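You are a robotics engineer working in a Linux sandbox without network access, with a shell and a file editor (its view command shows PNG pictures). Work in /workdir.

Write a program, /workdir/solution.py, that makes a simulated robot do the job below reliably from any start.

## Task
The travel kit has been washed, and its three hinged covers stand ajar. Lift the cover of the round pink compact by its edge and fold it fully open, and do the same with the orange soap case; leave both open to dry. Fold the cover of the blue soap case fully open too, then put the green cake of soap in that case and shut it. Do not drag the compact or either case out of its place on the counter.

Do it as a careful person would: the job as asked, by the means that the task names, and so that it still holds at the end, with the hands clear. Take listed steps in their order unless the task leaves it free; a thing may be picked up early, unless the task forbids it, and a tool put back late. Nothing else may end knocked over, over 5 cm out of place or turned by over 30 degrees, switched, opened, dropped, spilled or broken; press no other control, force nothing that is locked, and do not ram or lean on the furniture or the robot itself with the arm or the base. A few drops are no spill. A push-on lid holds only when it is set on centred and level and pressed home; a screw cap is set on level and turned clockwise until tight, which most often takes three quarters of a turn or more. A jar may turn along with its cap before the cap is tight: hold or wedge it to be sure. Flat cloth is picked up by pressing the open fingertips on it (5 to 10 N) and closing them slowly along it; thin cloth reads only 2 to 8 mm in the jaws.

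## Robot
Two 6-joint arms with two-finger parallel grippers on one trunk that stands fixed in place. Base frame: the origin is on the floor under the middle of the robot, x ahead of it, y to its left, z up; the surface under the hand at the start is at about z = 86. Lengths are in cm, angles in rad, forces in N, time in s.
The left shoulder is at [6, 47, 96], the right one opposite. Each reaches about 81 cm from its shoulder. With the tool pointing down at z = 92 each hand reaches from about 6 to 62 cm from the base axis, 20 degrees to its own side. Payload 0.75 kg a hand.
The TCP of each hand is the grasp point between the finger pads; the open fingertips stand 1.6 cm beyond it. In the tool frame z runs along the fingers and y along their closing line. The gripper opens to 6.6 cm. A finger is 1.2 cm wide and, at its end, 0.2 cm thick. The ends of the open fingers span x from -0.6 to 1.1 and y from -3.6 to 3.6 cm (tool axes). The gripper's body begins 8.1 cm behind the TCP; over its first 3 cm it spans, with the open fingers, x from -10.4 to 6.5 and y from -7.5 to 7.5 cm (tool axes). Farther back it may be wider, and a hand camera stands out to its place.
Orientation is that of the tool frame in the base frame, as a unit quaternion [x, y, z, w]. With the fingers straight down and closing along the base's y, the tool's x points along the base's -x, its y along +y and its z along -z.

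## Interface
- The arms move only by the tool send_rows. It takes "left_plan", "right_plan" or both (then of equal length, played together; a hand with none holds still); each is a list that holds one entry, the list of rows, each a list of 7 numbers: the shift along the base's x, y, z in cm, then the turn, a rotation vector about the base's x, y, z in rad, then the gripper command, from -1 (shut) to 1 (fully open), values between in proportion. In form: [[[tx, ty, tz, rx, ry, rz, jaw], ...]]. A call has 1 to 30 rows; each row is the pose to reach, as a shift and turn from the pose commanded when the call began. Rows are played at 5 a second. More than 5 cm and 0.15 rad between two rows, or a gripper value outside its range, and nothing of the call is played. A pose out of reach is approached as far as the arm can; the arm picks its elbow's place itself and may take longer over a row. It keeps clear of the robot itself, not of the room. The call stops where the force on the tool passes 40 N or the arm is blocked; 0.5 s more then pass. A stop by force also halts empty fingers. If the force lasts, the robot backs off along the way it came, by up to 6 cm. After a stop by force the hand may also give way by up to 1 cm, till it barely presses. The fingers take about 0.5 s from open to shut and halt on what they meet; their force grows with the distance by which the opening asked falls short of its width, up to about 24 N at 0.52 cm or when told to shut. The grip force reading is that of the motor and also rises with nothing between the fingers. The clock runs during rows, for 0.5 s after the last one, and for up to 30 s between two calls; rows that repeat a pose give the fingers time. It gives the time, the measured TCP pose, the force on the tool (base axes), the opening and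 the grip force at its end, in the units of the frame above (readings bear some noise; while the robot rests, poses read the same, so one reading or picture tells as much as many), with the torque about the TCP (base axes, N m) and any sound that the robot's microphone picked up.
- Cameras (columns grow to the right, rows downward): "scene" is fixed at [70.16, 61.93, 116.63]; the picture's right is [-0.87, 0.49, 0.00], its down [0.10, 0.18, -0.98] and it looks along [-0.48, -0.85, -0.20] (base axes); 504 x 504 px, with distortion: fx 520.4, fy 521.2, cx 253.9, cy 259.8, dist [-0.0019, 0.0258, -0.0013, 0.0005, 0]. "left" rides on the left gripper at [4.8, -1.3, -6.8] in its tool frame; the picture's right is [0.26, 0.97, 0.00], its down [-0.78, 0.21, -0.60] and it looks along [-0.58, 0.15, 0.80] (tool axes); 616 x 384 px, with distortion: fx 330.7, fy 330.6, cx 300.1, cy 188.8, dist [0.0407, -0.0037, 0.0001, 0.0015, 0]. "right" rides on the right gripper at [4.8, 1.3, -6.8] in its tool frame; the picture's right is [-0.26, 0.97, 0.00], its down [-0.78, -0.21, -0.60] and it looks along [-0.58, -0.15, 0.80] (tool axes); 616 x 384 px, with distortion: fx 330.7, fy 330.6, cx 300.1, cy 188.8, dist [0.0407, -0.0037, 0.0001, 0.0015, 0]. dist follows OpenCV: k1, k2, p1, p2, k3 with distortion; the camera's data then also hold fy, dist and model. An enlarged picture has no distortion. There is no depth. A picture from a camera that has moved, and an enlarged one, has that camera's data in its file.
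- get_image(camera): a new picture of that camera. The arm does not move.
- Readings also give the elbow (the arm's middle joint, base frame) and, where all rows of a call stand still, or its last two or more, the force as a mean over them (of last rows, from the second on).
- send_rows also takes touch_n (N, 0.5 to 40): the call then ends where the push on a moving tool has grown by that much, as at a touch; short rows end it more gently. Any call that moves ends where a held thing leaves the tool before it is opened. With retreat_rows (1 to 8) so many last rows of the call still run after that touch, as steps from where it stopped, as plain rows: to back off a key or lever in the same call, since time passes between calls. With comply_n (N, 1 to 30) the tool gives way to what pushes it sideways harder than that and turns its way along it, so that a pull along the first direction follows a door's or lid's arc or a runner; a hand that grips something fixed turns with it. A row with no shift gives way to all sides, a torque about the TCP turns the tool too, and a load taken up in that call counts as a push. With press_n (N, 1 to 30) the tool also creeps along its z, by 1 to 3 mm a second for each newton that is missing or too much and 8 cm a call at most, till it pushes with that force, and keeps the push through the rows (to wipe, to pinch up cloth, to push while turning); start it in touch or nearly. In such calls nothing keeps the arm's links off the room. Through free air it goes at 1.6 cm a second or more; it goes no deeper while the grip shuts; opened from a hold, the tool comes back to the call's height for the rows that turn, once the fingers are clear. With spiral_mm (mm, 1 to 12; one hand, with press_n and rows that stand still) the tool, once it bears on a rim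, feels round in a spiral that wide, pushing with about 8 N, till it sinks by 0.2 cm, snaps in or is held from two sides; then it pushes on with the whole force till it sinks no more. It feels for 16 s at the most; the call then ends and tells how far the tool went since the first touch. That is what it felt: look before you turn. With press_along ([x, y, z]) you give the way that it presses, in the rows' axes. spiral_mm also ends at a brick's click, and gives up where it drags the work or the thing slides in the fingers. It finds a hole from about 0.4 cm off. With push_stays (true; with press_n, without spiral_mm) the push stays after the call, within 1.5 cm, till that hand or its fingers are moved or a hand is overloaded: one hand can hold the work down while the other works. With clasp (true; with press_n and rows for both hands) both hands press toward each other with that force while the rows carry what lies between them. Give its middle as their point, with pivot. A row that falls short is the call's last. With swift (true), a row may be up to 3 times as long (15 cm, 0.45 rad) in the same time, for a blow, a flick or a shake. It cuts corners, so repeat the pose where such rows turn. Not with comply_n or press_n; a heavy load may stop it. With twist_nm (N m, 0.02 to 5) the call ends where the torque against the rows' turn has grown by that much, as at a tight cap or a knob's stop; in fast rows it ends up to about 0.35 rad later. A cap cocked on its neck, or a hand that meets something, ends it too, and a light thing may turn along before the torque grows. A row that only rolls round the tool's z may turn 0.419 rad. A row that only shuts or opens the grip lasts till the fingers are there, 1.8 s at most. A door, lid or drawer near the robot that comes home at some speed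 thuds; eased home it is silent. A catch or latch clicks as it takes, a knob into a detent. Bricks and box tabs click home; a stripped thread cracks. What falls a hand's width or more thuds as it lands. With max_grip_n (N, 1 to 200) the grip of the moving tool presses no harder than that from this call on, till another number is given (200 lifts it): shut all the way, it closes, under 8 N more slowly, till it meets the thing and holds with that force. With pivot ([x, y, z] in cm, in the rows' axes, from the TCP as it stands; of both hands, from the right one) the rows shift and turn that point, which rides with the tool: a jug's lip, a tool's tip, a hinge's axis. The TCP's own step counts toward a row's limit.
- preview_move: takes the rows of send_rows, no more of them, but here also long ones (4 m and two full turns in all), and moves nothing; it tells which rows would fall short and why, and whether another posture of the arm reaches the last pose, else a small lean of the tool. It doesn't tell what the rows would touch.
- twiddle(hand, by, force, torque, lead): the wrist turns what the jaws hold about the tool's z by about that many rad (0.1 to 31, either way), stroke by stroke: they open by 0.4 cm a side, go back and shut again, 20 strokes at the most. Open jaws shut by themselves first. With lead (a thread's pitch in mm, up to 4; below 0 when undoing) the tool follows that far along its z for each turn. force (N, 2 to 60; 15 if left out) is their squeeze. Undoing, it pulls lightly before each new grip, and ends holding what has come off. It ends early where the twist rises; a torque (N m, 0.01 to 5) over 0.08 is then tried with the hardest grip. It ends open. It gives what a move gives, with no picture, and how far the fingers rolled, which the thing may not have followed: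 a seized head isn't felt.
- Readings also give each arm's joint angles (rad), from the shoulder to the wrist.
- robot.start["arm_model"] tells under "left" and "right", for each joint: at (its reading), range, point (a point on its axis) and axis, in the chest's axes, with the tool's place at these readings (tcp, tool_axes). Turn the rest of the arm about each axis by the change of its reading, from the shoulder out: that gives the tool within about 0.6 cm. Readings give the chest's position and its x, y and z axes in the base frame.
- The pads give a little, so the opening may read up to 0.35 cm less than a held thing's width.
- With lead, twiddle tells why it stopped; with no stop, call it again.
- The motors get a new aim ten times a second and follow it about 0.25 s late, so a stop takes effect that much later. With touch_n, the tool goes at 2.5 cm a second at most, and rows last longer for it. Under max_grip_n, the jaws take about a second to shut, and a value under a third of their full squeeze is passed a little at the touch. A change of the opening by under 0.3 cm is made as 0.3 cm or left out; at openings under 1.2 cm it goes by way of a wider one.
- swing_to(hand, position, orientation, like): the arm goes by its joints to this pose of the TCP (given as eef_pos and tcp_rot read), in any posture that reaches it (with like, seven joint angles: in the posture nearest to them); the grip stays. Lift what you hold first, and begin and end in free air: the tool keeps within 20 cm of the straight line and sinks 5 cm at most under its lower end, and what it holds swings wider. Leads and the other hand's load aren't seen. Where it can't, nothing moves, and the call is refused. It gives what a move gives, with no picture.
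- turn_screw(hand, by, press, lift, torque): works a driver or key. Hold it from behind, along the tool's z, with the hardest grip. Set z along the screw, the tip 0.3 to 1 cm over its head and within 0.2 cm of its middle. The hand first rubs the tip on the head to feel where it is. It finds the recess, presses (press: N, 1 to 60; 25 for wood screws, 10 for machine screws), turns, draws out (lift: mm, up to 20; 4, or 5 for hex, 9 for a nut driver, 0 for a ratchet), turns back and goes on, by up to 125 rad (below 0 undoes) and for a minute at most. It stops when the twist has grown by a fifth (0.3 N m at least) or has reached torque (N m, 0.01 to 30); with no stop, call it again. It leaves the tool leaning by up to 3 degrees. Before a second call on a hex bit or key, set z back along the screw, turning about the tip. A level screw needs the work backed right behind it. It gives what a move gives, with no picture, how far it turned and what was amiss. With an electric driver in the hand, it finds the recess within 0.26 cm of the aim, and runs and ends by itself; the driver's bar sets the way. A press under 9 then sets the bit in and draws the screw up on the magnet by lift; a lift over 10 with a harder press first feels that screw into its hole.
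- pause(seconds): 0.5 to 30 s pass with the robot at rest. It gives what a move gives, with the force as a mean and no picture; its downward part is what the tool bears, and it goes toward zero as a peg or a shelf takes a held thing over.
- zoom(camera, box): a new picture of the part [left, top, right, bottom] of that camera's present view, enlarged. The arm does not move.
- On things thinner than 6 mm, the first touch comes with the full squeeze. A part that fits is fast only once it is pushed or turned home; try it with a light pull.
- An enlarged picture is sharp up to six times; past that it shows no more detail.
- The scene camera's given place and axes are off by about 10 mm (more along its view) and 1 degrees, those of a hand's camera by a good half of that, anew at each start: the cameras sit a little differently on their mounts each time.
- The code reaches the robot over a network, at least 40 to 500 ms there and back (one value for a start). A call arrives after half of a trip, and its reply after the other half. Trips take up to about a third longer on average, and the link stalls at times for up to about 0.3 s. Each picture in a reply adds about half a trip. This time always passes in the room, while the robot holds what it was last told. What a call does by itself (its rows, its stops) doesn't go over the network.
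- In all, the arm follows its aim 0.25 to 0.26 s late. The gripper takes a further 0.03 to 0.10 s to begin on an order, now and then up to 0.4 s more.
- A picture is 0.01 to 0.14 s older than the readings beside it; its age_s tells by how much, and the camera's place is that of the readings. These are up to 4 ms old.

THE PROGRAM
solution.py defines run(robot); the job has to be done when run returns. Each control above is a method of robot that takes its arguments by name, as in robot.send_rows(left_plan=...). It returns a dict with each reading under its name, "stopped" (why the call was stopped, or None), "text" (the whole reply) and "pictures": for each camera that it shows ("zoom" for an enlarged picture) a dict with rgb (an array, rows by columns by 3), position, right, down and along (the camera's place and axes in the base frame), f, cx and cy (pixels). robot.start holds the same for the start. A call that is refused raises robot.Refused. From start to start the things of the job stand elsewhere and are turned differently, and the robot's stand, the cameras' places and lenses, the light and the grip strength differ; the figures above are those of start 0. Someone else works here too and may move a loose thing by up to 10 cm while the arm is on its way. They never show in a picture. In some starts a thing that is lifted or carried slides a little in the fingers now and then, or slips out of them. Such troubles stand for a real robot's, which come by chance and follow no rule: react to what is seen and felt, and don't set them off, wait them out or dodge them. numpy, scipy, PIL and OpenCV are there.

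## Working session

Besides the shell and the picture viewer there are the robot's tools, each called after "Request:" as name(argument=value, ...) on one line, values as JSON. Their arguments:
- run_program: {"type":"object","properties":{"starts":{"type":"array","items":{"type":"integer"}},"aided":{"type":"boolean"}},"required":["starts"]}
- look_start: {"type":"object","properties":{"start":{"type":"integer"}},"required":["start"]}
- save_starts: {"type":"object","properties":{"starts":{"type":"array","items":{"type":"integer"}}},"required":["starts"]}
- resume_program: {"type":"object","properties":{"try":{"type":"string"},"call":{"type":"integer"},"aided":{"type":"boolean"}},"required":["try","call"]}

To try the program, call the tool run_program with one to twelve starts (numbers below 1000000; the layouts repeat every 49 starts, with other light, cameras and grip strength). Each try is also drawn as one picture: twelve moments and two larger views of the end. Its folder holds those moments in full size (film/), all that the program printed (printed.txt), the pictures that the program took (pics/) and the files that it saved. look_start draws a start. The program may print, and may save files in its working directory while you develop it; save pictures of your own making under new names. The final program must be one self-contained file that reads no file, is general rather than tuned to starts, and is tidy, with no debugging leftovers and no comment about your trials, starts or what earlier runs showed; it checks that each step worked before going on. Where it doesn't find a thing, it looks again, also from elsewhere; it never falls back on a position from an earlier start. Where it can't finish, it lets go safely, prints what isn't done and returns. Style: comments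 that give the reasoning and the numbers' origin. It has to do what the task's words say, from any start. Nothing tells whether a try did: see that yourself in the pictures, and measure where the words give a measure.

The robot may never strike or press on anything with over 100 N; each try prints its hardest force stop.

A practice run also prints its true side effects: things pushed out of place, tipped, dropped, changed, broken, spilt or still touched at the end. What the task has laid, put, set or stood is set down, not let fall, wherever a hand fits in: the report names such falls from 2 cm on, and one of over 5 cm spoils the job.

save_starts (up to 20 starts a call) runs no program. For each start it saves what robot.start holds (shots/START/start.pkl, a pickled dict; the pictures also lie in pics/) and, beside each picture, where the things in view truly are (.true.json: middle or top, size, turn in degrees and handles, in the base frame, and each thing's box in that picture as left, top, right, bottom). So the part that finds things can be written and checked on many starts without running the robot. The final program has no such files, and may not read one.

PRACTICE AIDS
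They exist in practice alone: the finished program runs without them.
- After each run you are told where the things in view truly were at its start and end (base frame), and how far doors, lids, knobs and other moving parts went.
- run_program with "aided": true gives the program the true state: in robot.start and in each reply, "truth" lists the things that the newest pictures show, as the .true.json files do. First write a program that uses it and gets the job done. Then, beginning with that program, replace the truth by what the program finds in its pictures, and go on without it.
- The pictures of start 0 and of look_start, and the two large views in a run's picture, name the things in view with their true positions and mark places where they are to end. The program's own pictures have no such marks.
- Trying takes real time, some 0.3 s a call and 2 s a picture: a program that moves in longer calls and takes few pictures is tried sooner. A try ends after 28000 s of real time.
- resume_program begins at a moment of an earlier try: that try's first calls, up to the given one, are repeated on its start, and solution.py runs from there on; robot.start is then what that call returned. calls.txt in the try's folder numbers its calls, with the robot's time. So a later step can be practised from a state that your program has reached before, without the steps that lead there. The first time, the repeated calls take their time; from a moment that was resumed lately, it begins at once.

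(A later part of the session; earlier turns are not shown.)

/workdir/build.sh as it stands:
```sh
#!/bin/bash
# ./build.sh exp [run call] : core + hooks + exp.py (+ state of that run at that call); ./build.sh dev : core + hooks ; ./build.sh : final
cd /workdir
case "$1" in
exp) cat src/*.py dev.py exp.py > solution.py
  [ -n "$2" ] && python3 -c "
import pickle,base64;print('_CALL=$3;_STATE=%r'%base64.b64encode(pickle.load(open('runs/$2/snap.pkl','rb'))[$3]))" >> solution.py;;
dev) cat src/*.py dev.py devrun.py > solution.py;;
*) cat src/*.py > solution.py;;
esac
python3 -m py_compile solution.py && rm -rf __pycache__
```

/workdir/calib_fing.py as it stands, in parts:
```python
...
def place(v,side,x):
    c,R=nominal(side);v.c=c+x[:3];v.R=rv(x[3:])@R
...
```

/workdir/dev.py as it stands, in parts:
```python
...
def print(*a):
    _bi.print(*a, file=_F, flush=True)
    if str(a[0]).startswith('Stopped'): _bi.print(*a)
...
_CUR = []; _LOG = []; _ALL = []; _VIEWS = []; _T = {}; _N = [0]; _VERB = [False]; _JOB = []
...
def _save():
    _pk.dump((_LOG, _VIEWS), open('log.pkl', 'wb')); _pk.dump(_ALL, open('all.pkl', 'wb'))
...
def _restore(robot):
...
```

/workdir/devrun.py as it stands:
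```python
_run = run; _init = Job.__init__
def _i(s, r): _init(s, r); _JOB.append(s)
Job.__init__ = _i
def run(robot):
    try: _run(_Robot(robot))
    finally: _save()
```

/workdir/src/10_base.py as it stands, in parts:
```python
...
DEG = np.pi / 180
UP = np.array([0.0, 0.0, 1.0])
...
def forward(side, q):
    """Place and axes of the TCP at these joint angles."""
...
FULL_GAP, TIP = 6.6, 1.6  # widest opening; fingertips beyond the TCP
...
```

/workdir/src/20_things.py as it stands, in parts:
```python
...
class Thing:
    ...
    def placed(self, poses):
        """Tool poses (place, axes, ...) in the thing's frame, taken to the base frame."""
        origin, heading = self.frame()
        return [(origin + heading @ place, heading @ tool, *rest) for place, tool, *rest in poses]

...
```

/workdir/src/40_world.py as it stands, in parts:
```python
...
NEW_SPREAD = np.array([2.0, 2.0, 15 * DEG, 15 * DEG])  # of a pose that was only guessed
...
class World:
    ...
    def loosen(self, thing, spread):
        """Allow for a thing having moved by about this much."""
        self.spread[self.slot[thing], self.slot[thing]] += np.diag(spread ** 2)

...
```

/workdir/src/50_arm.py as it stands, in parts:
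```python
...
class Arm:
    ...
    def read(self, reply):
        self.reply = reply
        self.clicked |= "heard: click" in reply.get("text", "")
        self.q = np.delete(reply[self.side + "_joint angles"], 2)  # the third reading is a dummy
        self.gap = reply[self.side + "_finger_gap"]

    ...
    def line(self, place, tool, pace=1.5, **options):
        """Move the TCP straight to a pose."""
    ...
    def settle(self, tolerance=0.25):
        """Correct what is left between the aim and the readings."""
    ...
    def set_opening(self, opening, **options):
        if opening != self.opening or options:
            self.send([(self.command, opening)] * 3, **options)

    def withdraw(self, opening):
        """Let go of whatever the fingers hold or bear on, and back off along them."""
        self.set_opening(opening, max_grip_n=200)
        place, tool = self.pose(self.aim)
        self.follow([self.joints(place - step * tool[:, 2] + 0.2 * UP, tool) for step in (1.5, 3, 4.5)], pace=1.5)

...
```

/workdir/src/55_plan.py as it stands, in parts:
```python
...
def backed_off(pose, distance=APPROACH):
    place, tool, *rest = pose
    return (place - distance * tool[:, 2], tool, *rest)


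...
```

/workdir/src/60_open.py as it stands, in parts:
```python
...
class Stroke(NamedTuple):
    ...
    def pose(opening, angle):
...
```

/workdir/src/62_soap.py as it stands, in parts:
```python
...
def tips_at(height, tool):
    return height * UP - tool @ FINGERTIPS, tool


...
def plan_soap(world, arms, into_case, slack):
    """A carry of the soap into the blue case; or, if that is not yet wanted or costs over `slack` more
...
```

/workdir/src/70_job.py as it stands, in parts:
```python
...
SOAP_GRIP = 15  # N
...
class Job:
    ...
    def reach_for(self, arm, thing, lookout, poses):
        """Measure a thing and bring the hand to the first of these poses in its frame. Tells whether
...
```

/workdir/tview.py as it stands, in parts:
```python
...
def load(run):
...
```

View /workdir/runs/051_start288/film.png

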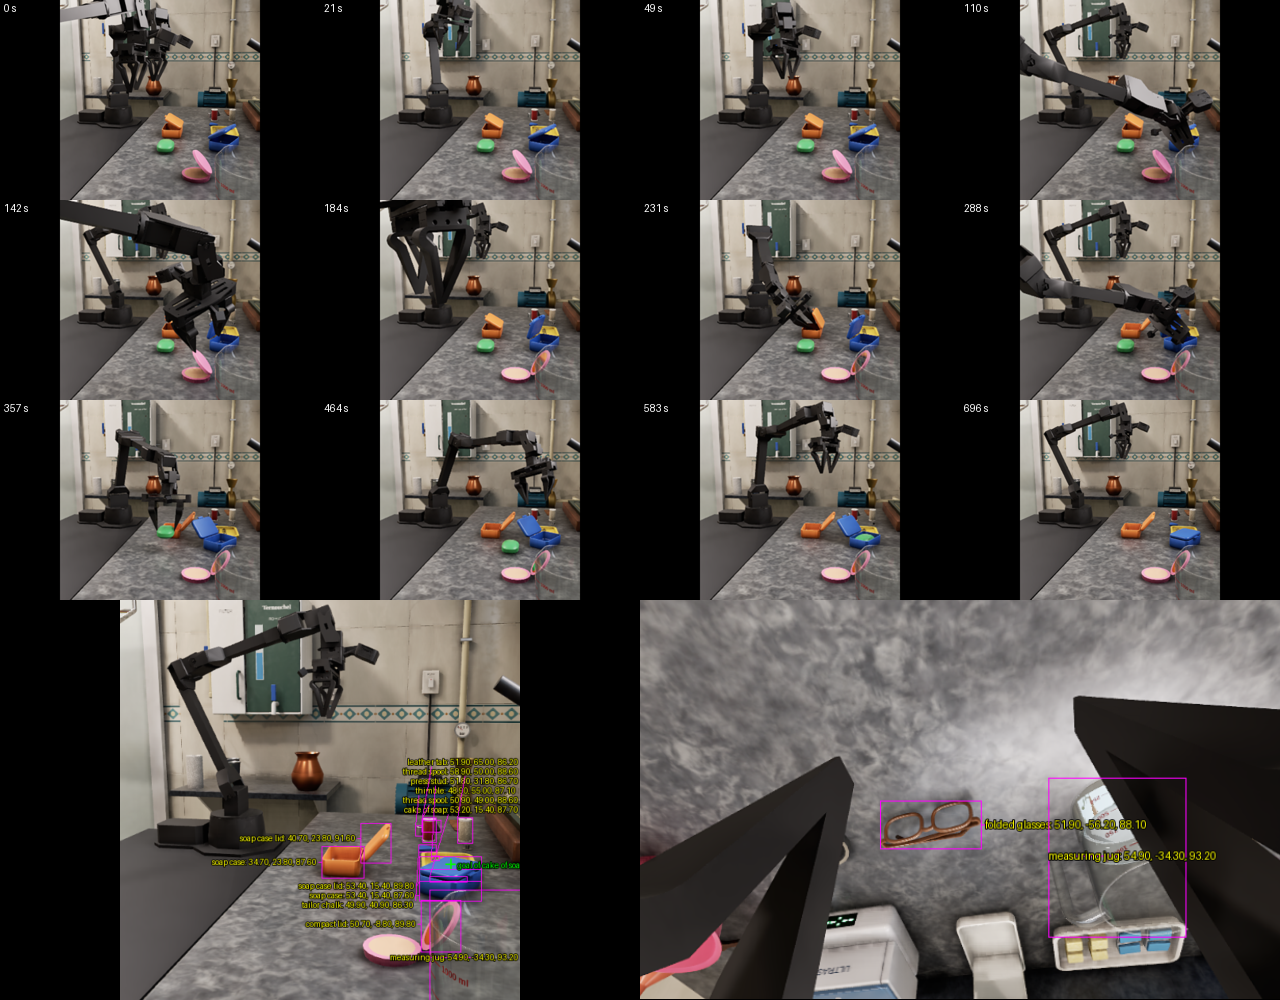

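```bash
cd /workdir && cat hist.py | head -30; cat sm.py | head -40; timeout 300 python sm.py 051 -b 2>&1 | head -30
```

```text
"""hist.py RUNDIR : every change of the true poses, by call"""
import pickle,sys,glob,numpy as np
d=glob.glob('runs/'+sys.argv[1])[0];A=pickle.load(open(d+'/all.pkl','rb'));last={}
lo,hi=(int(sys.argv[2]),int(sys.argv[3])) if len(sys.argv)>3 else (0,9999)
want=sys.argv[4] if len(sys.argv)>4 else ''
for n,f,t,T in A:
    for o in T or []:
        nm=o['name']
        if not any(k in nm for k in('soap','compact')): continue
        p=np.array(o.get('pivot',o['centre']));ks=[k for k in last if k[0]==nm]
        k=min(ks,key=lambda k:np.linalg.norm(last[k][0]-p),default=None)
        if k is None or (nm.startswith('soap case') and len(ks)<2 and np.linalg.norm(last[k][0]-p)>6): k=(nm,len(ks));last[k]=(p,o);continue
        p0,o0=last[k]
        if np.linalg.norm(p-p0)>0.45 or abs(o.get('now',0)-o0.get('now',0))>2 or abs((o.get('yaw',0)-o0.get('yaw',0)+180)%360-180)>3:
            if lo<=n<=hi and want in nm: print(n,f,t,k,o0['centre'],o0.get('now',o0.get('yaw')),'>',o['centre'],o.get('now',o.get('yaw')))
            last[k]=(p,o)
"""sm.py RUNPREFIX [starts] [-b]: one line per stroke (-b: only blue/soap/odd ones)"""
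import sys,re,glob,numpy as np
a=[x for x in sys.argv[1:] if x[0]!='-']
for d in sorted(glob.glob('runs/%s_start*'%a[0]),key=lambda d:int(d.split('start')[1])):
    if a[1:] and d.split('start')[1] not in a[1:]: continue
    B=('\n'+open(d+'/dev.log').read()).split('\nplan ')[1:];out=[]
    for b in B:
        L=b.split('\n');mv=[l for l in L if l.startswith('#')]
        T=[[[float(x) for x in p.split()] for p in re.sub(r'.* g\d+ ?','',l).split('|')[:-1]] for l in mv];T=[t for t in T if t and all(t)]
        h=re.sub(r'[\[\]]|\.(?=[\s\]])','',L[0]).replace('case ','').replace('pink ','').split();soap=h[0]=='soap'
        s='#%s %s %s %s'%(mv[0].split()[0][1:] if mv else '',h[0][:4],h[1][0],' '.join(h[3:] if soap else h[2:6] if len(h)<12 else h[2:7]))
        odd=False
        if T:
            t0,t1=np.array(T[0][-1]),np.array(T[-1][-1]);dd=np.hypot(*(t1-t0)[:2]);dy=(t1[3]-t0[3]+180)%360-180
            s+=' a%.0f>%.0f d%.1f y%.0f'%(t0[5],t1[5],dd,dy);tl=max(t[-1][4] for t in T)
            if tl>3: s+=' TILT%d'%tl
            odd=dd>0.8 or abs(dy)>6 or tl>3 or (abs(t1[5]-t0[5])<10 and not soap)
            if soap: s+=' soap@%s'%(np.array(T[-1][0])[:5]-np.r_[t1[:2],0,t1[3],0]).round(1).tolist()
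            elif len(h)<12:
                ez=[int(re.search(r'e\[(.*?)\]',l)[1].split()[2]) for l in mv if ' g' in l and 'gap 6.6' not in l]
                if len(ez)>5: s+=' ez%d'%np.median(ez[3:-2])
        lost=len(re.findall(r'view \d+ .* LOST',b));el=len(re.findall(r'entry \d+ .* LOST',b))
        s+=' LOST%d'%lost*(lost>0)+' el%d'%el*(el>0)+' STOP%d'%b.count('STOP')*('STOP' in b)+' thud'*('thud' in b)
        for l in L:
            if l.startswith(('carry','soap in','Stopped','blocked')): s+=' <%s>'%l[:70]
        if odd or lost or 'STOP' in s or '<b' in s or '<c' in s or '<S' in s or '-b' not in sys.argv: out.append(s)
    print(d[5:],len(B),'plans');print('\n'.join('   '+s for s in out)) if out else 0
051_start265 8 plans
   #88 oran l 5 1 1 0 a61>130 d0.4 y-1 TILT4 ez9
   #107 blue l 11 -1 -1 61 a68>130 d1.2 y-1 ez17
051_start278 8 plans
   #43 comp r 0 -1 -1 56 a50>125 d0.1 y4 TILT4 ez10
   #84 oran l 5 1 1 0 a61>130 d0.3 y0 TILT5 ez8
   #104 blue r 7 1 1 47 a64>130 d0.8 y-8 ez3
051_start281 9 plans
   #65 oran l 5 1 1 0 a61>130 d0.3 y-2 TILT4 ez8
   #105 blue r 8 -1 -1 75 a75>130 d0.4 y0 TILT4 ez13
   #125 soap r 0.31 direct a130>130 d0.0 y0 soap@[-14.6, -1.8, 87.3, 5.0, 0.0] LOST1 el1
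051_start283 9 plans
   #82 oran l 5 -1 1 6 a62>130 d0.1 y0 TILT4 ez6
   #102 blue r 8 1 1 68 a67>130 d0.4 y-1 TILT4 ez14
   #122 soap r 0.32 direct a130>130 d0.0 y0 soap@[-19.6, -14.9, 87.3, -19.0, 0.0] LOST1 el1
051_start285 9 plans
   #83 oran l 5 1 1 0 a61>130 d0.1 y-1 TILT5 ez7
   #103 blue r 8 1 -1 68 a66>123 d0.6 y-7 ez15
   #125 blue r 8 1 1 75 a123>130 d0.5 y-1 ez17
051_start288 13 plans
   #101 oran l 5 -1 1 6 a61>130 d0.3 y0 TILT6 ez6
   #121 blue r 9 1 1 96 a73>102 d1.2 y-14 ez20
   #142 blue r 8 1 1 89 a102>130 d0.1 y1 TILT5 ez19
   #161 soap l 0.88 direct a130>130 d3.1 y6 soap@[-4.9, -7.6, 87.3, -160.0, 0.0] STOP1 <blocked stopped in row 13 (left hand): the held thing left the tool; t> <soap in case False>
   #213 soap l 0.93 direct a130>130 d0.0 y0 soap@[-11.0, -7.0, 87.3, -150.0, 0.0] <blocked the fingers did not close on the soap's width> <soap in case False>
   #238 soap l 0.95 direct a130>130 d0.0 y0 soap@[-11.5, -7.4, 87.3, -141.0, 0.0] STOP1 <blocked stopped in row 4 (left hand): the held thing left the tool; th> <soap in case False>
051_start293 9 plans
   #102 blue r 9 1 1 110 a66>130 d0.3 y1 TILT4 ez20
051_start342 9 plans
   #88 oran l 5 1 1 0 a61>130 d0.2 y-1 TILT4 ez7
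```

```bash
cd /workdir && cat > tshift.py <<'EOF'
"""end shift and turn of the three bases in all whole aided runs from 037 on"""
import pickle,glob,numpy as np
rows=[]
for d in sorted(glob.glob('runs/0*_start*')):
    if int(d[5:8]) not in (37,38,46,49,51) and int(d[5:8])<52: continue
    try: A=pickle.load(open(d+'/all.pkl','rb'))
    except OSError: continue
    first,last=[],[]
    for n,f,t,T in A:
        for o in T or []:
            if o['name'] not in('soap case','powder compact'): continue
            p=np.array(o['centre'][:2]);ks=[k for k,e in enumerate(last) if e['name']==o['name']]
            k=min(ks,key=lambda k:np.linalg.norm(np.array(last[k]['centre'][:2])-p),default=None)
            if k is None or (o['name']=='soap case' and len(ks)<2 and np.linalg.norm(np.array(last[k]['centre'][:2])-p)>6): first.append(o);last.append(o)
            else: last[k]=o
    s=[(np.linalg.norm(np.subtract(a['centre'][:2],b['centre'][:2])),abs((a['yaw']-b['yaw']+180)%360-180)) for a,b in zip(first,last)]
    rows.append((max(x for x,_ in s),max(y for _,y in s),d[5:]))
rows.sort(reverse=True);print(len(rows),'runs; median shift %.1f'%np.median([r[0] for r in rows]))
for r in rows[:14]: print('%.1f cm %.0f deg %s'%r)
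EOF
timeout 400 python tshift.py; sed -n '/#222 /,/#228 /p' runs/051_start288/dev.log | cut -c1-130;  sed -n '/#243 /,/#248 /p' runs/051_start288/dev.log | cut -c1-130
```

```text
50 runs; median shift 0.6
7.1 cm 57 deg 046_start195
5.4 cm 67 deg 046_start190
3.8 cm 28 deg 037_start147
3.0 cm 6 deg 051_start288
1.6 cm 6 deg 038_start184
1.5 cm 4 deg 037_start172
1.4 cm 4 deg 046_start176
1.3 cm 4 deg 051_start265
1.3 cm 6 deg 038_start193
1.3 cm 5 deg 049_start226
1.3 cm 8 deg 051_start278
1.3 cm 4 deg 049_start236
1.1 cm 9 deg 049_start239
1.1 cm 3 deg 046_start194
#222 e[ 0 -2  2] gap 6.5/6.6 F[ 10 -10  -3] g0 41.7 8.4 87.3 -89 0 0 | 53.5 15.4 87.6 59 0 130 |
#223 e[ 0  1 -3] gap 6.5/6.6 F[ 4 -2  6] g0 41.7 8.4 87.3 -89 0 0 | 53.5 15.4 87.6 59 0 130 |
#224 e[0 2 0] gap 6.5/6.6 F[ 1 -2 -8] g0 41.7 8.4 87.3 -89 0 0 | 53.5 15.4 87.6 59 0 130 |
blocked the fingers did not close on the soap's width
#227 e[ 1  0 -1] gap 6.6/6.6 F[ 0 -2 -8] g0 42.5 8.4 87.3 -91 0 0 | 53.5 15.4 87.6 59 0 130 |
#228 e[0 1 2] gap 6.6/6.6 F[ 1 -2 -6] g0 42.5 8.4 87.3 -91 0 0 | 53.5 15.4 87.6 59 0 130 |
 #243 entry 56 soap q 0.94 seen 0.85 est [ 43.06   7.87 -92.24   0.  ] chg [-0.01 -0.05 -0.  ] true [42.5, 8.4, 87.3, -91.0, 0, 0]
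#244 e[ 0 -2  2] gap 6.6/6.6 F[ 3 -2  6] g0 42.5 8.4 87.3 -91 0 0 | 53.5 15.4 87.6 59 0 130 |
#245 e[0 0 2] gap 6.6/6.6 F[ 2 -2  6] g0 42.5 8.4 87.3 -91 0 0 | 53.5 15.4 87.6 59 0 130 |
  #247 STOP stopped in row 4 (left hand): the held thing left the tool; the commanded pose is now the measured one
blocked stopped in row 4 (left hand): the held thing left the tool; the commanded pose is now the measured one
#247 e[0 0 0] gap 2.0/0.0 F[-2  3 -1] g0 42 8 87.3 -82 0 0 | 53.5 15.4 87.6 59 0 130 |
#249 e[0 0 5] gap 6.6/6.6 F[ 1  0 -8] g0 42 8 87.3 -82 0 0 | 53.5 15.4 87.6 59 0 130 |
#251 e[-1  0 -1] gap 6.6/6.6 F[ 16 -12   3] g0 42 8 87.3 -82 0 0 | 53.5 15.4 87.6 59 0 130 |
 #252 view 57 blue case q 0.69 seen 0.89 est [ 54.03  14.73  58.18 130.34] chg [-0.    0.   -0.02] true [53.5, 15.4, 87.6, 59.0, 0
soap in case False
#254 e[0 0 0] gap 6.6/6.6 F[ 10 -14   7] g0 42 8 87.3 -82 0 0 | 53.5 15.4 87.6 59 0 130 |
#256 e[0 1 0] gap 6.6/6.6 F[-9 13 -6] g0 42 8 87.3 -82 0 0 | 53.5 15.4 87.6 59 0 130 |
#258 e[ 0 -1  1] gap 6.6/6.6 F[-9  8 -4] g0 42 8 87.3 -82 0 0 | 53.5 15.4 87.6 59 0 130 |
 #255 view 58 soap q 0.86 seen 1.00 est [42.6   7.56 96.18  0.  ] chg [ 0.02  0.01 -0.02] true [42.0, 8.0, 87.3, -82.0, 0, 0]
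 #257 view 59 soap q 0.76 seen 1.00 est [42.61  7.54 95.91  0.  ] chg [ 0.02 -0.04 -0.02] true [42.0, 8.0, 87.3, -82.0, 0, 0]
 #259 view 60 soap q 0.95 seen 1.00 est [42.61  7.54 96.18  0.  ] chg [-0.02  0.01 -0.  ] true [42.0, 8.0, 87.3, -82.0, 0, 0]
plan soap left cost 0.93 direct
#261 e[0 1 1] gap 6.6/6.6 F[ 2 -2  7] g0 42 8 87.3 -82 0 0 | 53.5 15.4 87.6 59 0 130 |
 #262 view 61 blue case q 0.69 seen 0.89 est [ 54.04  14.74  58.18 130.4 ] chg [0.01 0.02 0.03] true [53.5, 15.4, 87.6, 59.0, 0, 1
#263 e[ 1  0 -1] gap 6.6/6.6 F[ 17 -14   4] g0 42 8 87.3 -82 0 0 | 53.5 15.4 87.6 59 0 130 |
 #264 view 62 soap q 0.94 seen 1.00 est [42.59  7.53 96.61  0.  ] chg [-0.04 -0.03  0.09] true [42.0, 8.0, 87.3, -82.0, 0, 0]
#265 e[-1  1  0] gap 6.6/6.6 F[-13  15  -4] g0 42 8 87.3 -82 0 0 | 53.5 15.4 87.6 59 0 130 |
 #266 entry 63 soap q 0.95 seen 0.81 est [42.63  7.48 96.48  0.  ] chg [ 0.04 -0.06 -0.  ] true [42.0, 8.0, 87.3, -82.0, 0, 0]
#267 e[0 1 2] gap 6.6/6.6 F[ 3 -2  7] g0 42 8 87.3 -82 0 0 | 53.5 15.4 87.6 59 0 130 |
#268 e[0 0 1] gap 6.6/6.6 F[ 2 -2  6] g0 42 8 87.3 -82 0 0 | 53.5 15.4 87.6 59 0 130 |
#270 e[-2  1 -3] gap 5.1/0.0 F[  2   0 -10] g13 41.8 8.1 91.5 -82 0 0 | 53.5 15.4 87.6 59 0 130 |
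#272 e[-1  2 -4] gap 5.0/0.0 F[ 22 -14   0] g15 53.7 15.3 91.6 -121 15 0 | 53.5 15.4 87.6 59 0 130 |
 #273 in hand 64 q 0.84 seen 0.85 [-0.03 -0.12  0.21] [0.52 1.16 0.92]
#274 e[ 0  2 -2] gap 5.0/0.0 F[ 3 -2  5] g15 53.7 15.5 90.1 -121 16 0 | 53.5 15.4 87.6 59 0 130 |
#275 e[-1  1 -4] gap 5.0/0.0 F[-18  12  -3] g16 53.5 15.4 90 -121 15 0 | 53.5 15.4 87.6 59 0 130 |
#276 e[-1  1 -3] gap 5.0/0.0 F[ 5 -3 -8] g16 53.5 15.3 90.1 -121 16 0 | 53.5 15.4 87.6 59 0 130 |
#277 e[ 0 -1 -2] gap 5.0/0.0 F[ 4 -1  5] g16 53.6 15.1 89.2 -121 16 0 | 53.5 15.4 87.6 59 0 130 |
#280 e[0 0 0] gap 5.2/5.2 F[ 0 -1 -8] g0 53.2 15.4 87.7 -121 0 0 | 53.4 15.4 87.6 59 0 129.8 |
#283 e[1 0 2] gap 6.5/6.6 F[ 16 -10   0] g0 53.2 15.4 87.7 -121 0 0 | 53.4 15.4 87.6 59 0 129.8 |
#284 e[1 1 0] gap 6.5/6.6 F[ 1 -1 -8] g0 53.2 15.4 87.7 -121 0 0 | 53.4 15.4 87.6 59 0 129.8 |
 #285 view 65 blue case q 0.70 seen 0.89 est [ 54.    14.73  58.1  130.19] chg [-0.    0.   -0.01] true [53.4, 15.4, 87.6, 59.0, 0
soap in case True
plan blue case left [-1.    0.    0.   66.    0.63  0.07  2.63  1.71]
#287 e[0 1 0] gap 6.5/6.6 F[-18  13  -9] g0 53.4 15.4 87.6 59 0 129.8 |
 #288 view 66 blue case q 0.90 seen 1.00 est [ 53.96  14.77  58.01 129.65] chg [-0.09  0.06 -0.13] true [53.4, 15.4, 87.6, 59.0, 0
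#292 e[ 1  2 -2] gap 0.0/0.0 F[-17   2   2] g24 53.4 15.4 87.6 59 0 129.8 |
 #293 entry 67 blue case q 0.77 seen 0.50 est [ 53.91  14.8   58.31 129.42] chg [-0.09  0.03  0.  ] true [53.4, 15.4, 87.6, 59.0, 
#294 e[ 0  2 -1] gap 0.0/0.0 F[18 -1 -5] g24 53.4 15.4 87.6 59 0 129.8 |
#296 e[ 0  1 -1] gap 0.0/0.0 F[-21   4   2] g24 53.4 15.4 87.6 59 0 56.9 |
#297 e[-1  1  0] gap 0.0/0.0 F[25 -5 -4] g25 53.4 15.4 87.6 59 0 55.9 |
#298 e[-1  0 -2] gap 0.0/0.0 F[-21   2   0] g25 53.4 15.4 87.6 59 0 55.9 |
#300 e[-1  0  0] gap 0.0/0.0 F[ 14 -10   2] g24 53.4 15.4 87.6 59 0 55.9 |
 #302 view 68 blue case q 0.94 seen 1.00 est [54.02 14.77 57.87 54.55] chg [ 0.   -0.   -0.01] true [53.4, 15.4, 87.6, 59.0, 0, 55
plan blue case left [-1.    0.    0.   51.    1.29  0.04  1.8  10.97]
#304 e[0 0 0] gap 6.6/6.6 F[ 10 -14   0] g0 53.4 15.4 87.6 59 0 55.9 |
 #305 view 69 blue case q 0.91 seen 0.97 est [54.01 14.76 57.98 54.74] chg [-0.02 -0.02 -0.03] true [53.4, 15.4, 87.6, 59.0, 0, 55
#307 e[ 0 -1  3] gap 0.0/0.0 F[-6  4  3] g26 53.4 15.4 87.6 59 0 55.9 |
 #308 entry 70 blue case q 0.94 seen 0.79 est [54.05 14.75 58.1  55.5 ] chg [ 0.05 -0.02 -0.02] true [53.4, 15.4, 87.6, 59.0, 0, 5
#309 e[ 1 -1  0] gap 0.0/0.0 F[-10  10   2] g26 53.4 15.4 87.6 59 0 55.9 |
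#311 e[0 0 1] gap 0.0/0.0 F[-10   9   5] g25 53.4 15.4 87.6 59 0 3 |
#312 e[ 3 -2 12] gap 0.0/0.0 F[-3  2 10] g25 53.4 15.4 87.6 59 0 2.3 |
  #313 ['heard: click', 'click']
#313 e[ 3 -3 17] gap 0.0/0.0 F[ 2 -4 12] g26 53.4 15.4 87.6 59 0 0.4 |
#314 e[ 0  1 -1] gap 0.0/0.0 F[ 0 -1 -8] g25 53.4 15.4 87.6 59 0 -0 |
#315 e[ 0 -1  0] gap 0.0/0.0 F[ 13 -13  -5] g26 53.4 15.4 87.6 59 0 -0 |
#316 e[-1  0  0] gap 0.0/0.0 F[ 11 -12  -2] g25 53.4 15.4 87.6 59 0 -0 |
 #318 view 71 blue case q 0.88 seen 1.00 est [53.97 14.71 58.05  1.05] chg [-0.01  0.   -0.02] true [53.4, 15.4, 87.6, 59.0, 0, -0
 #323 view 72 pink compact q 0.77 seen 1.00 est [ 45.42  -9.8  -86.01 123.8 ] chg [-0.   -0.    0.07] true [44.9, -9.2, 86.5, -85.
 #328 view 73 orange case q 0.75 seen 0.92 est [ 35.37  23.32 -90.36 128.55] chg [-0.03  0.01  0.02] true [34.7, 23.8, 87.6, -90.0
```

```bash
cd /workdir && python - <<'EOF'
import pickle,numpy as np
L=pickle.load(open('runs/051_start288/log.pkl','rb'))
print(type(L),len(L),type(L[0]), [type(x) for x in L[0]] if not isinstance(L[0],dict) else L[0].keys())
EOF
grep -n "log.pkl\|_LOG" dev.py devrun.py | head; ls runs/051_start288/ov49* runs/051_start288/ov56*; sed -n 222,228p runs/051_start288/calls.txt
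```

```text
<class 'tuple'> 2 <class 'list'> [<class 'tuple'>, <class 'tuple'>, <class 'tuple'>, <class 'tuple'>, <class 'tuple'>, <class 'tuple'>, <class 'tuple'>, <class 'tuple'>, <class 'tuple'>, <class 'tuple'>, <class 'tuple'>, <class 'tuple'>, <class 'tuple'>, <class 'tuple'>, <class 'tuple'>, <class 'tuple'>, <class 'tuple'>, <class 'tuple'>, <class 'tuple'>, <class 'tuple'>, <class 'tuple'>, <class 'tuple'>, <class 'tuple'>, <class 'tuple'>, <class 'tuple'>, <class 'tuple'>, <class 'tuple'>, <class 'tuple'>, <class 'tuple'>, <class 'tuple'>, <class 'tuple'>, <class 'tuple'>, <class 'tuple'>, <class 'tuple'>, <class 'tuple'>, <class 'tuple'>, <class 'tuple'>, <class 'tuple'>, <class 'tuple'>, <class 'tuple'>, <class 'tuple'>, <class 'tuple'>, <class 'tuple'>, <class 'tuple'>, <class 'tuple'>, <class 'tuple'>, <class 'tuple'>, <class 'tuple'>, <class 'tuple'>, <class 'tuple'>, <class 'tuple'>, <class 'tuple'>, <class 'tuple'>, <class 'tuple'>, <class 'tuple'>, <class 'tuple'>, <class 'tuple'>, <class 'tuple'>, <class 'tuple'>, <class 'tuple'>, <class 'tuple'>, <class 'tuple'>, <class 'tuple'>, <class 'tuple'>, <class 'tuple'>, <class 'tuple'>, <class 'tuple'>, <class 'tuple'>, <class 'tuple'>, <class 'tuple'>, <class 'tuple'>, <class 'tuple'>, <class 'tuple'>, <class 'tuple'>, <class 'tuple'>, <class 'tuple'>, <class 'tuple'>, <class 'tuple'>, <class 'tuple'>, <class 'tuple'>, <class 'tuple'>, <class 'tuple'>, <class 'tuple'>, <class 'tuple'>, <class 'tuple'>, <class 'tuple'>, <class 'tuple'>, <class 'tuple'>, <class 'tuple'>, <class 'tuple'>, <class 'tuple'>, <class 'tuple'>, <class 'tuple'>, <class 'tuple'>, <class 'tuple'>, <class 'tuple'>, <class 'tuple'>, <class 'tuple'>, <class 'tuple'>, <class 'tuple'>, <class 'tuple'>, <class 'tuple'>, <class 'tuple'>, <class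 'tuple'>, <class 'tuple'>, <class 'tuple'>, <class 'tuple'>, <class 'tuple'>, <class 'tuple'>, <class 'tuple'>, <class 'tuple'>, <class 'tuple'>, <class 'tuple'>, <class 'tuple'>, <class 'tuple'>, <class 'tuple'>, <class 'tuple'>, <class 'tuple'>, <class 'tuple'>, <class 'tuple'>, <class 'tuple'>, <class 'tuple'>, <class 'tuple'>, <class 'tuple'>, <class 'tuple'>, <class 'tuple'>, <class 'tuple'>, <class 'tuple'>, <class 'tuple'>, <class 'tuple'>, <class 'tuple'>, <class 'tuple'>, <class 'tuple'>, <class 'tuple'>, <class 'tuple'>, <class 'tuple'>, <class 'tuple'>, <class 'tuple'>, <class 'tuple'>, <class 'tuple'>, <class 'tuple'>, <class 'tuple'>, <class 'tuple'>, <class 'tuple'>, <class 'tuple'>, <class 'tuple'>, <class 'tuple'>, <class 'tuple'>, <class 'tuple'>, <class 'tuple'>, <class 'tuple'>, <class 'tuple'>, <class 'tuple'>, <class 'tuple'>, <class 'tuple'>, <class 'tuple'>, <class 'tuple'>, <class 'tuple'>, <class 'tuple'>, <class 'tuple'>, <class 'tuple'>, <class 'tuple'>, <class 'tuple'>, <class 'tuple'>, <class 'tuple'>, <class 'tuple'>, <class 'tuple'>, <class 'tuple'>, <class 'tuple'>, <class 'tuple'>, <class 'tuple'>, <class 'tuple'>, <class 'tuple'>, <class 'tuple'>, <class 'tuple'>, <class 'tuple'>, <class 'tuple'>, <class 'tuple'>, <class 'tuple'>, <class 'tuple'>, <class 'tuple'>, <class 'tuple'>, <class 'tuple'>, <class 'tuple'>]
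dev.py:11:_CUR = []; _LOG = []; _ALL = []; _VIEWS = []; _T = {}; _N = [0]; _VERB = [False]; _JOB = []
dev.py:48:        _LOG.append((_N[0], s.side, s.aim.copy(), s.command.copy(), s.q.copy(), s.forwards.copy(), k.get('touching', False), s.extra_lag.copy(), s.reply[s.side + '_wrist_force'], s.reply[s.side + '_moment']))
dev.py:70:    _pk.dump((_LOG, _VIEWS), open('log.pkl', 'wb')); _pk.dump(_ALL, open('all.pkl', 'wb'))
runs/051_start288/ov49_soap.jpg
runs/051_start288/ov56_soap.jpg
222 450.4 s send_rows
223 452.1 s send_rows
224 453.3 s send_rows
225 457.6 s send_rows
226 459.3 s send_rows
227 461.5 s send_rows
228 463.8 s send_rows
```

View /workdir/runs/051_start288/ov49_soap.jpg

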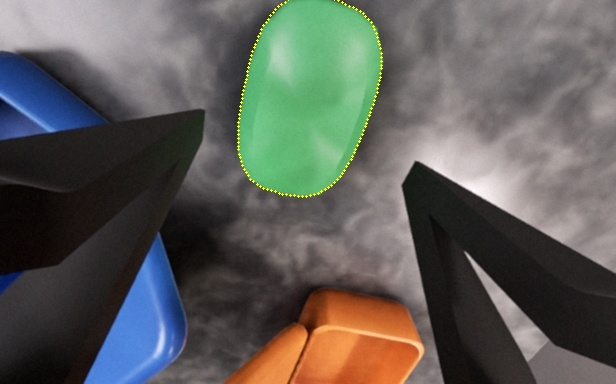

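```bash
cd /workdir && grep -n "in hand" -B6 dev.py | cut -c1-260 | tail -12; for d in runs/03[78]_* runs/046_* runs/049_* runs/051_*; do s=$(grep -E "in hand|^blocked|^plan soap" $d/dev.log | sed -E 's/^plan soap (.).*/|\1/; s/.*in hand [0-9]+ q [0-9.]+ seen [0-9.]+ \[ *([-0-9.]+) +([-0-9.]+) +([-0-9.]+) *\].*/z\3/; s/^blocked stopped in row ([0-9]+).*left the tool.*/SLIP\1/; s/^blocked the fingers did not.*/NOGRIP/; s/^blocked.*/BLK/' | tr '\n' ' '); echo "${d:5} $s"; done | sed 's/_start/ /' | paste - - | cut -c1-200
```

```text
95-_fit = Fit.__init__
96-def _fi(s, view, *a): _fit(s, view, *a); _T['fit'] = s; _T['fitview'] = view
97-Fit.__init__ = _fi
98-_sih = Job.soap_in_hand
99-def _sih2(J, arm, grip):
100-    r = _sih(J, arm, grip); fit, view, tool = _T['fit'], _T['fitview'], arm.pose()[1]
101:    print(' #%d in hand %d q %.2f seen %.2f' % (view.n, view.k, fit.quality, fit.seen), fit.change[:3] @ tool, fit.change[3:6] @ tool / DEG); _overlay(view, fit.solids, 'hand'); return r
037 147 |r z0.19 	037 148 |r z0.01 
037 169 |l |l z-0.14 	037 170 |l |l z0.06 
037 171 |r z0.05 	037 172 |l z-0.27 SLIP5 
037 173 |r z0.31 |l z-0.22 	037 174 |l z-0.1 
037 177 |r |r z0.11 	037 178 |l z0.03 
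038 167 |l z-0.21 	038 180 |r z-0.06 
038 181 |l z-0.21 	038 182 |r z-0.12 
038 183 |r z0.13 	038 184 |r SLIP18 
038 186 BLK |r z-0.22 	038 187 |r z-0.01 
038 188 |r z0.52 	038 191 |r z-0.06 
038 192 |r |r z0.06 	038 193 |l SLIP14 |l z0.01 
046 158 |r z0.16 	046 164 |l z0.1 |l SLIP10 |l z0.23 
046 168 |l SLIP5 |l z-0.36 	046 175 |r SLIP10 |r z0.46 
046 176 |r z0.1 |l |r z-0.06 |l SLIP17 |l SLIP4 |l SLIP8 	046 179 |l z-0.22 
046 189 |r z-0.06 	046 190 
046 194 |l z-0.1 	046 195 
049 218 |l z0.22 	049 222 |r z-0.21 |l z-0.08 
049 225 |r |r z0.05 |l z-0.11 	049 226 |r |r SLIP4 |r z-0.04 
049 232 |r z0.11 	049 234 |r z-0.1 
049 236 |r |r z0.2 	049 239 |l z0.07 
049 243 |l z-0.02 	049 244 |r z0.05 |l z0.1 
051 265 |l z-0.06 	051 278 |r z-0.16 
051 281 |r |r z0.02 	051 283 |r |r z0.06 
051 285 |r z0.25 	051 288 |l SLIP13 |r z-0.19 |l NOGRIP |l SLIP4 |l z0.21 
051 293 |r z0.08 |l z-0.12 	051 342 |r z0.24 |l z0.13 
```

```bash
cd /workdir && cat exp.py; sed -n 55,94p dev.py | cut -c1-220; cat devrun.py; python - <<'EOF'
import pickle
for r in ('051_start288','051_start265'): print(r,list(pickle.load(open('runs/%s/snap.pkl'%r,'rb'))))
EOF
```

```text
def run(robot):
    try:
        J = _restore(robot); W = J.world
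        _CUR[:] = [W.soap, W.blue]
        old = Job.soap_in_hand
        def drop(s, arm, grip):
            Job.soap_in_hand = old
            place, tool = arm.pose(arm.aim); h = W.blue.frame()[1]
            arm.line(place + h @ [DROP[0], DROP[1], 0], about_z(DROP[2] * DEG) @ tool)
            arm.set_opening(FULL_GAP); robot.pause(seconds=1); _N[0] += 1
            raise Blocked('dropped')
        if DROP: Job.soap_in_hand = drop
        sac = World.green_patch
        def sac2(s, views):
            r = sac(s, views); print('spot', r); return r
        World.green_patch = sac2
        if LOC: J.locate(W.soap)
        if ARR: any(J.find_soap() for _ in range(4))
        J.put_soap_in()
        print('DONE')
        if SHUT: J.move_cover(W.blue, 0)
    except GiveUp as e: print('Stopped', e)
    finally: _save()
SHUT = True; LOC = False; ARR = True
DROP = None
    v = _look(s); v.n = _N[0]; _VIEWS.append(dict(n=_N[0], side=s.side, gap=v.gap, pic={**_T['pic'], 'rgb': None}, truth=_T['t'], state=s.world.state.copy(), poses=[t.pose for t in s.world.things])); v.rgb = _T['pic']['r
    return v
Arm.look = _l
_track = World.track
def _t(s, view, th, *a, **k):
    before = th.pose.copy(); f = _track(s, view, th, *a, **k)
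    if view.k >= 8:
        print(' #%d %s %d' % (view.n, 'entry' if k else 'view', view.k), th.name[4:], 'q %.2f seen %.2f' % (f.quality, f.seen) if f else 'LOST', 'est', np.r_[th.pose[:2], th.pose[2:] / DEG - [90, 0]], 'chg', f.change[:3]
        im = np.ascontiguousarray(view.rgb[..., ::-1]); o, h = th.frame()
        for u in view.pixels(view.outline([x @ h.T + o for x in th.solids(th.pose[3])])[0]):
            if abs(u).max() < 2000: cv2.circle(im, tuple(np.round(u).astype(int)), 1, (0, 255, 255), -1)
        cv2.imwrite('ov%02d_%s.jpg' % (view.k, th.name.split()[1]), im)
    return f
World.track = _t
def _save():
    _pk.dump((_LOG, _VIEWS), open('log.pkl', 'wb')); _pk.dump(_ALL, open('all.pkl', 'wb'))
def _overlay(view, solids, tag):
    im = np.ascontiguousarray(view.rgb[..., ::-1])
    for u in view.pixels(view.outline(solids)[0]):
        if abs(u).max() < 2000: cv2.circle(im, tuple(np.round(u).astype(int)), 1, (0, 255, 255), -1)
    cv2.imwrite('ov%02d_%s.jpg' % (view.k, tag), im)
_SNAP = {}
def _snap():
    J = _JOB[0]; W = J.world
    _SNAP[_N[0]] = _pk.dumps((W.state, W.spread, [t.pose for t in W.things], [{k: v for k, v in a.__dict__.items() if k not in ('robot', 'world', 'reply')} for a in J.arms], None if J.working is None else J.working.side,
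    _pk.dump(_SNAP, open('snap.pkl', 'wb'))
_measure = Job.measure
def _m(s, *a, **k):
    r = _measure(s, *a, **k); _snap(); return r
Job.measure = _m
def _restore(robot):
    import base64
    r = _Robot(robot); st, sp, poses, arms, w, _T['t'] = _pk.loads(base64.b64decode(_STATE)); _N[0] = _CALL
    class R: start = {s + '_joint angles': [0] * 7 for s in SIDES} | {s + '_finger_gap': 0 for s in SIDES}
    J = Job(R); _JOB.append(J); J.world.state, J.world.spread = st, sp; _VIEWS.extend([None] * 50)
    for t, p in zip(J.world.things, poses): t.pose = p
    for a, d in zip(J.arms, arms):
        a.__dict__.update(d); a.robot = r
        if a.side == w: J.working = a
    return J
_run = run; _init = Job.__init__
def _i(s, r): _init(s, r); _JOB.append(s)
Job.__init__ = _i
def run(robot):
    try: _run(_Robot(robot))
    finally: _save()
051_start288 [42, 59, 62, 79, 83, 100, 102, 119, 124, 141, 143, 159, 164, 166, 178, 189, 216, 218, 229, 239, 241, 252, 262, 264, 285, 288, 302, 305, 318, 323, 328]
051_start265 [25, 43, 48, 65, 70, 87, 89, 106, 108, 125, 127, 129, 148, 153, 161, 163, 175, 178, 183]
```

```bash
cd /workdir && cp exp.py exp_soap.py && cat > exp.py <<'EOF'
def run(robot):
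    try:
        J = _restore(robot); W = J.world
        _CUR[:] = [W.soap]
        for h in (1.4, 1.7, 1.9, 2.1, 2.25, 2.4):
            carry, lookout, beside = plan_soap(W, J.arms, True, 9)
            arm = carry.arm
            W.loosen(W.soap, NEW_SPREAD / 3)
            for _ in range(2):
                if J.reach_for(arm, W.soap, lookout, [backed_off((*tips_at(h, carry.take), FULL_GAP, 0))]): break
            (place, tool), = W.soap.placed([tips_at(h, carry.take)])
            try:
                arm.line(place - 2 * tool[:, 2], tool); arm.settle(); arm.line(place, tool, pace=0.7); arm.settle()
                arm.set_opening(0, max_grip_n=SOAP_GRIP)
                print('GRIP', h, 'pitch %.0f' % (np.arccos(-tool[2, 2]) / DEG), 'dz %.2f' % (arm.pose()[0][2] - place[2]), 'gap', arm.gap)
                arm.line(place + 1.5 * UP, tool); arm.line(place + 1.5 * UP + [4, 0, 0], tool, pace=2); arm.line(place + 1.5 * UP, tool, pace=2)
                print('HELD', h, 'gap', arm.gap)
                arm.line(place, tool, pace=0.5)
            except Blocked as e: print('LOST', h, e)
            arm.withdraw(FULL_GAP)
    except GiveUp as e: print('Stopped', e)
    finally: _save()
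EOF
./build.sh exp 051_start265 129
```

```text
(no output)
```

Request:
resume_program(try="051_start265", call=129, aided=true)

```text
start 265: the program ran to its end; ended at 380 s after 74 calls; force stops 0; side effects: none; picture: runs/052_start265/film.png
truly, at the start (base frame, cm): compact lid middle [52.0, -20.0, 90.0], turned to 50.0 degrees (shut 0.0, open 125.0); soap case lid middle [52.1, -8.6, 91.5], turned to 29.8 degrees (shut 0.0, open 130.0); soap case lid middle [41.2, 13.0, 91.5], turned to 29.8 degrees (shut 0.0, open 130.0); cake of soap middle [39.4, -12.9, 87.3], turned -43.0 degrees; soap case middle [52.6, -8.1, 87.6], turned 131.0 degrees; soap case middle [40.5, 13.0, 87.6], turned -90.0 degrees; powder compact middle [50.5, -20.0, 86.5], turned -90.0 degrees; press stud middle [51.6, 21.5, 86.7], turned -96.0 degrees; press stud middle [51.5, 24.2, 86.7], turned -100.0 degrees; press stud middle [54.1, 21.6, 86.7], turned -91.0 degrees; press stud middle [51.8, 26.8, 86.7], turned -88.0 degrees; stud tray middle [53.9, 23.0, 86.7], turned -90.0 degrees; press stud middle [54.1, 24.4, 86.7], turned -100.0 degrees; press stud middle [54.2, 26.9, 86.7], turned -99.0 degrees; tailor chalk middle [49.9, 35.9, 86.3], turned 20.0 degrees; press lever middle [67.7, 14.0, 114.3], turned to -0.0 degrees (shut 0.0, open 38.0)
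truly, at the end (base frame, cm): compact lid middle [56.3, -19.6, 89.8], turned to 125.0 degrees (shut 0.0, open 125.0); soap case lid middle [49.4, -12.4, 91.6], turned to 130.0 degrees (shut 0.0, open 130.0); soap case lid middle [46.1, 13.1, 91.6], turned to 130.0 degrees (shut 0.0, open 130.0); cake of soap middle [39.4, -13.0, 87.3], turned -43.0 degrees; soap case middle [53.8, -8.3, 87.6], turned 134.0 degrees; powder compact middle [50.5, -20.0, 86.5], turned -86.0 degrees; soap case middle [40.1, 13.1, 87.6], turned -91.0 degrees; press stud middle [51.6, 21.5, 86.7], turned -96.0 degrees; press stud middle [54.1, 21.6, 86.7], turned -91.0 degrees; press stud middle [51.5, 24.2, 86.7], turned -100.0 degrees; stud tray middle [53.9, 23.0, 86.7], turned -90.0 degrees; measuring jug middle [60.3, -45.0, 93.2], turned -60.0 degrees; press stud middle [54.1, 24.4, 86.7], turned -100.0 degrees; dosing cup middle [70.4, -29.0, 89.0], turned 0.0 degrees; press stud middle [51.8, 26.8, 86.7], turned -88.0 degrees; press stud middle [54.2, 26.9, 86.7], turned -99.0 degrees
truly, parts that move: compact lid turns from 0 (shut) to 125 (open) degrees: 50 at the start, 49.9 to 125 on the way, 125 at the end; soap case lid turns from 0 (shut) to 130 (open) degrees: 29.8 at the start, 29.8 to 29.8 on the way, 29.8 at the end; soap case lid turns from 0 (shut) to 130 (open) degrees: 29.8 at the start, 29.8 to 29.8 on the way, 29.8 at the end; press lever turns from 0 (shut) to 38 (open) degrees: -0 at the start, -0 to -0 on the way, -0 at the end; peg jaw turns from 0 (shut) to 22 (open) degrees: -0 at the start, -0 to -0 on the way, -0 at the end; soap case lid turns from 0 (shut) to 130 (open) degrees: 29.8 at the start, 29.8 to 29.8 on the way, 29.8 at the end; peg jaw turns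 from 0 (shut) to 22 (open) degrees: -0 at the start, -0 to -0 on the way, -0 at the end; peg jaw turns from 0 (shut) to 22 (open) degrees: -0 at the start, -0 to -0 on the way, -0 at the end
```

```bash
cd /workdir; grep -E "GRIP|HELD|LOST|Stopped|blocked" runs/052_start265/dev.log runs/052_start265/printed.txt | cut -d: -f2- | cut -c1-140; python hist.py 052_start265 | cut -c1-130 | head -40
```

```text
GRIP 1.4 pitch 48 dz 0.21 gap 5.12
HELD 1.4 gap 5.12
GRIP 1.7 pitch 48 dz 0.39 gap 5.07
HELD 1.7 gap 5.07
GRIP 1.9 pitch 48 dz -0.05 gap 5.07
HELD 1.9 gap 5.07
GRIP 2.1 pitch 48 dz 0.14 gap 5.07
HELD 2.1 gap 5.07
GRIP 2.25 pitch 48 dz 0.30 gap 4.84
blocked stopped in row 3 (left hand): the held thing left the tool; the commanded pose is now the measured one
LOST 2.25 stopped in row 3 (left hand): the held thing left the tool; the commanded pose is now the measured one
GRIP 2.4 pitch 48 dz 0.56 gap 4.06
blocked stopped in row 2 (left hand): the held thing left the tool; the commanded pose is now the measured one
LOST 2.4 stopped in row 2 (left hand): the held thing left the tool; the commanded pose is now the measured one
137 send_rows 269.2 ('cake of soap', 0) [39.4, -12.9, 87.3] -43.0 > [39.4, -12.8, 88.5] -43.0
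138 send_rows 270.6 ('soap case lid', 0) [47.0, -11.9, 91.6] 130.0 > [49.0, -12.4, 91.6] 130.0
138 send_rows 270.6 ('cake of soap', 0) [39.4, -12.8, 88.5] -43.0 > [43.1, -12.8, 88.5] -43.0
138 send_rows 270.6 ('soap case', 0) [51.6, -8.0, 87.6] 131.0 > [53.4, -8.2, 87.6] 133.0
139 send_rows 272.0 ('cake of soap', 0) [43.1, -12.8, 88.5] -43.0 > [39.2, -12.9, 88.5] -43.0
140 send_rows 273.6 ('cake of soap', 0) [39.2, -12.9, 88.5] -43.0 > [39.2, -13.0, 87.3] -43.0
151 send_rows 292.1 ('cake of soap', 0) [39.2, -13.0, 87.3] -43.0 > [38.9, -13.0, 88.2] -43.0
152 send_rows 293.4 ('cake of soap', 0) [38.9, -13.0, 88.2] -43.0 > [43.1, -13.0, 88.3] -43.0
153 send_rows 295.1 ('cake of soap', 0) [43.1, -13.0, 88.3] -43.0 > [39.1, -12.9, 88.4] -43.0
154 send_rows 296.6 ('cake of soap', 0) [39.1, -12.9, 88.4] -43.0 > [39.1, -12.9, 87.3] -43.0
164 send_rows 314.2 ('cake of soap', 0) [39.1, -12.9, 87.3] -43.0 > [39.2, -12.7, 88.6] -43.0
165 send_rows 315.6 ('cake of soap', 0) [39.2, -12.7, 88.6] -43.0 > [43.1, -12.9, 88.5] -43.0
166 send_rows 317.0 ('cake of soap', 0) [43.1, -12.9, 88.5] -43.0 > [39.1, -12.8, 88.7] -43.0
167 send_rows 318.6 ('cake of soap', 0) [39.1, -12.8, 88.7] -43.0 > [39.0, -13.0, 87.3] -43.0
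177 send_rows 336.1 ('cake of soap', 0) [39.0, -13.0, 87.3] -43.0 > [39.1, -12.9, 88.6] -43.0
178 send_rows 337.4 ('cake of soap', 0) [39.1, -12.9, 88.6] -43.0 > [43.0, -13.0, 88.5] -43.0
179 send_rows 338.9 ('cake of soap', 0) [43.0, -13.0, 88.5] -43.0 > [39.0, -13.0, 88.5] -43.0
180 send_rows 340.5 ('cake of soap', 0) [39.0, -13.0, 88.5] -43.0 > [39.0, -13.1, 87.3] -44.0
```

```bash
cd /workdir; cat > tfall.py <<'EOF'
"""fall of the soap at its release into the case, with the hand's pitch and the number of tries"""
import pickle,glob,sys,numpy as np,re
exec(open('src/10_base.py').read())
out=[]
for d in sorted(sum((glob.glob('runs/%s_start*'%r) for r in sys.argv[1:]),[])):
    A=pickle.load(open(d+'/all.pkl','rb'));LOG={l[0]:l for l in pickle.load(open(d+'/log.pkl','rb'))[0]}
    z=[(n,o['centre'][2]) for n,f,t,T in A for o in T or [] if o['name']=='cake of soap']
    k=max((i for i in range(1,len(z)) if z[i-1][1]>z[i][1]+0.15 and abs(z[i][1]-87.7)<0.15),default=None)
    if k is None: continue
    l=LOG[max(n for n in LOG if n<=z[k][0])];tool=forward(l[1],l[4])[1]
    out.append((round(np.degrees(np.arcsin(abs(tool[2,0])))),round(z[k-1][1]-z[k][1],1),d[-3:]))
print(' '.join('p%d:%.1f(%s)'%o for o in sorted(out)))
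EOF
timeout 400 python tfall.py 037 038 046 049 051
```

```text
p3:1.5(239) p4:1.5(288) p8:1.0(186) p9:0.2(244) p9:0.2(293) p9:0.4(164) p9:1.1(174) p10:1.0(226) p13:1.2(182) p14:1.5(168) p18:1.0(177) p21:1.0(193) p22:0.8(178) p22:1.2(179) p23:0.7(232) p23:0.9(283) p23:1.4(234) p24:1.1(225) p24:1.3(181) p25:0.5(188) p25:1.0(170) p26:0.3(147) p27:1.9(192) p28:1.1(171) p31:1.0(183) p31:1.1(281) p31:1.2(169) p31:1.2(243) p31:1.3(194) p31:1.4(218) p34:0.7(191) p35:1.2(180) p36:1.3(278) p36:3.9(172) p38:1.4(189) p39:1.2(187) p40:1.9(342) p44:1.5(158) p45:2.0(173) p46:0.2(175) p47:1.3(265) p47:1.5(167) p47:1.5(236) p47:1.6(222) p48:1.1(148) p48:1.3(285)
```

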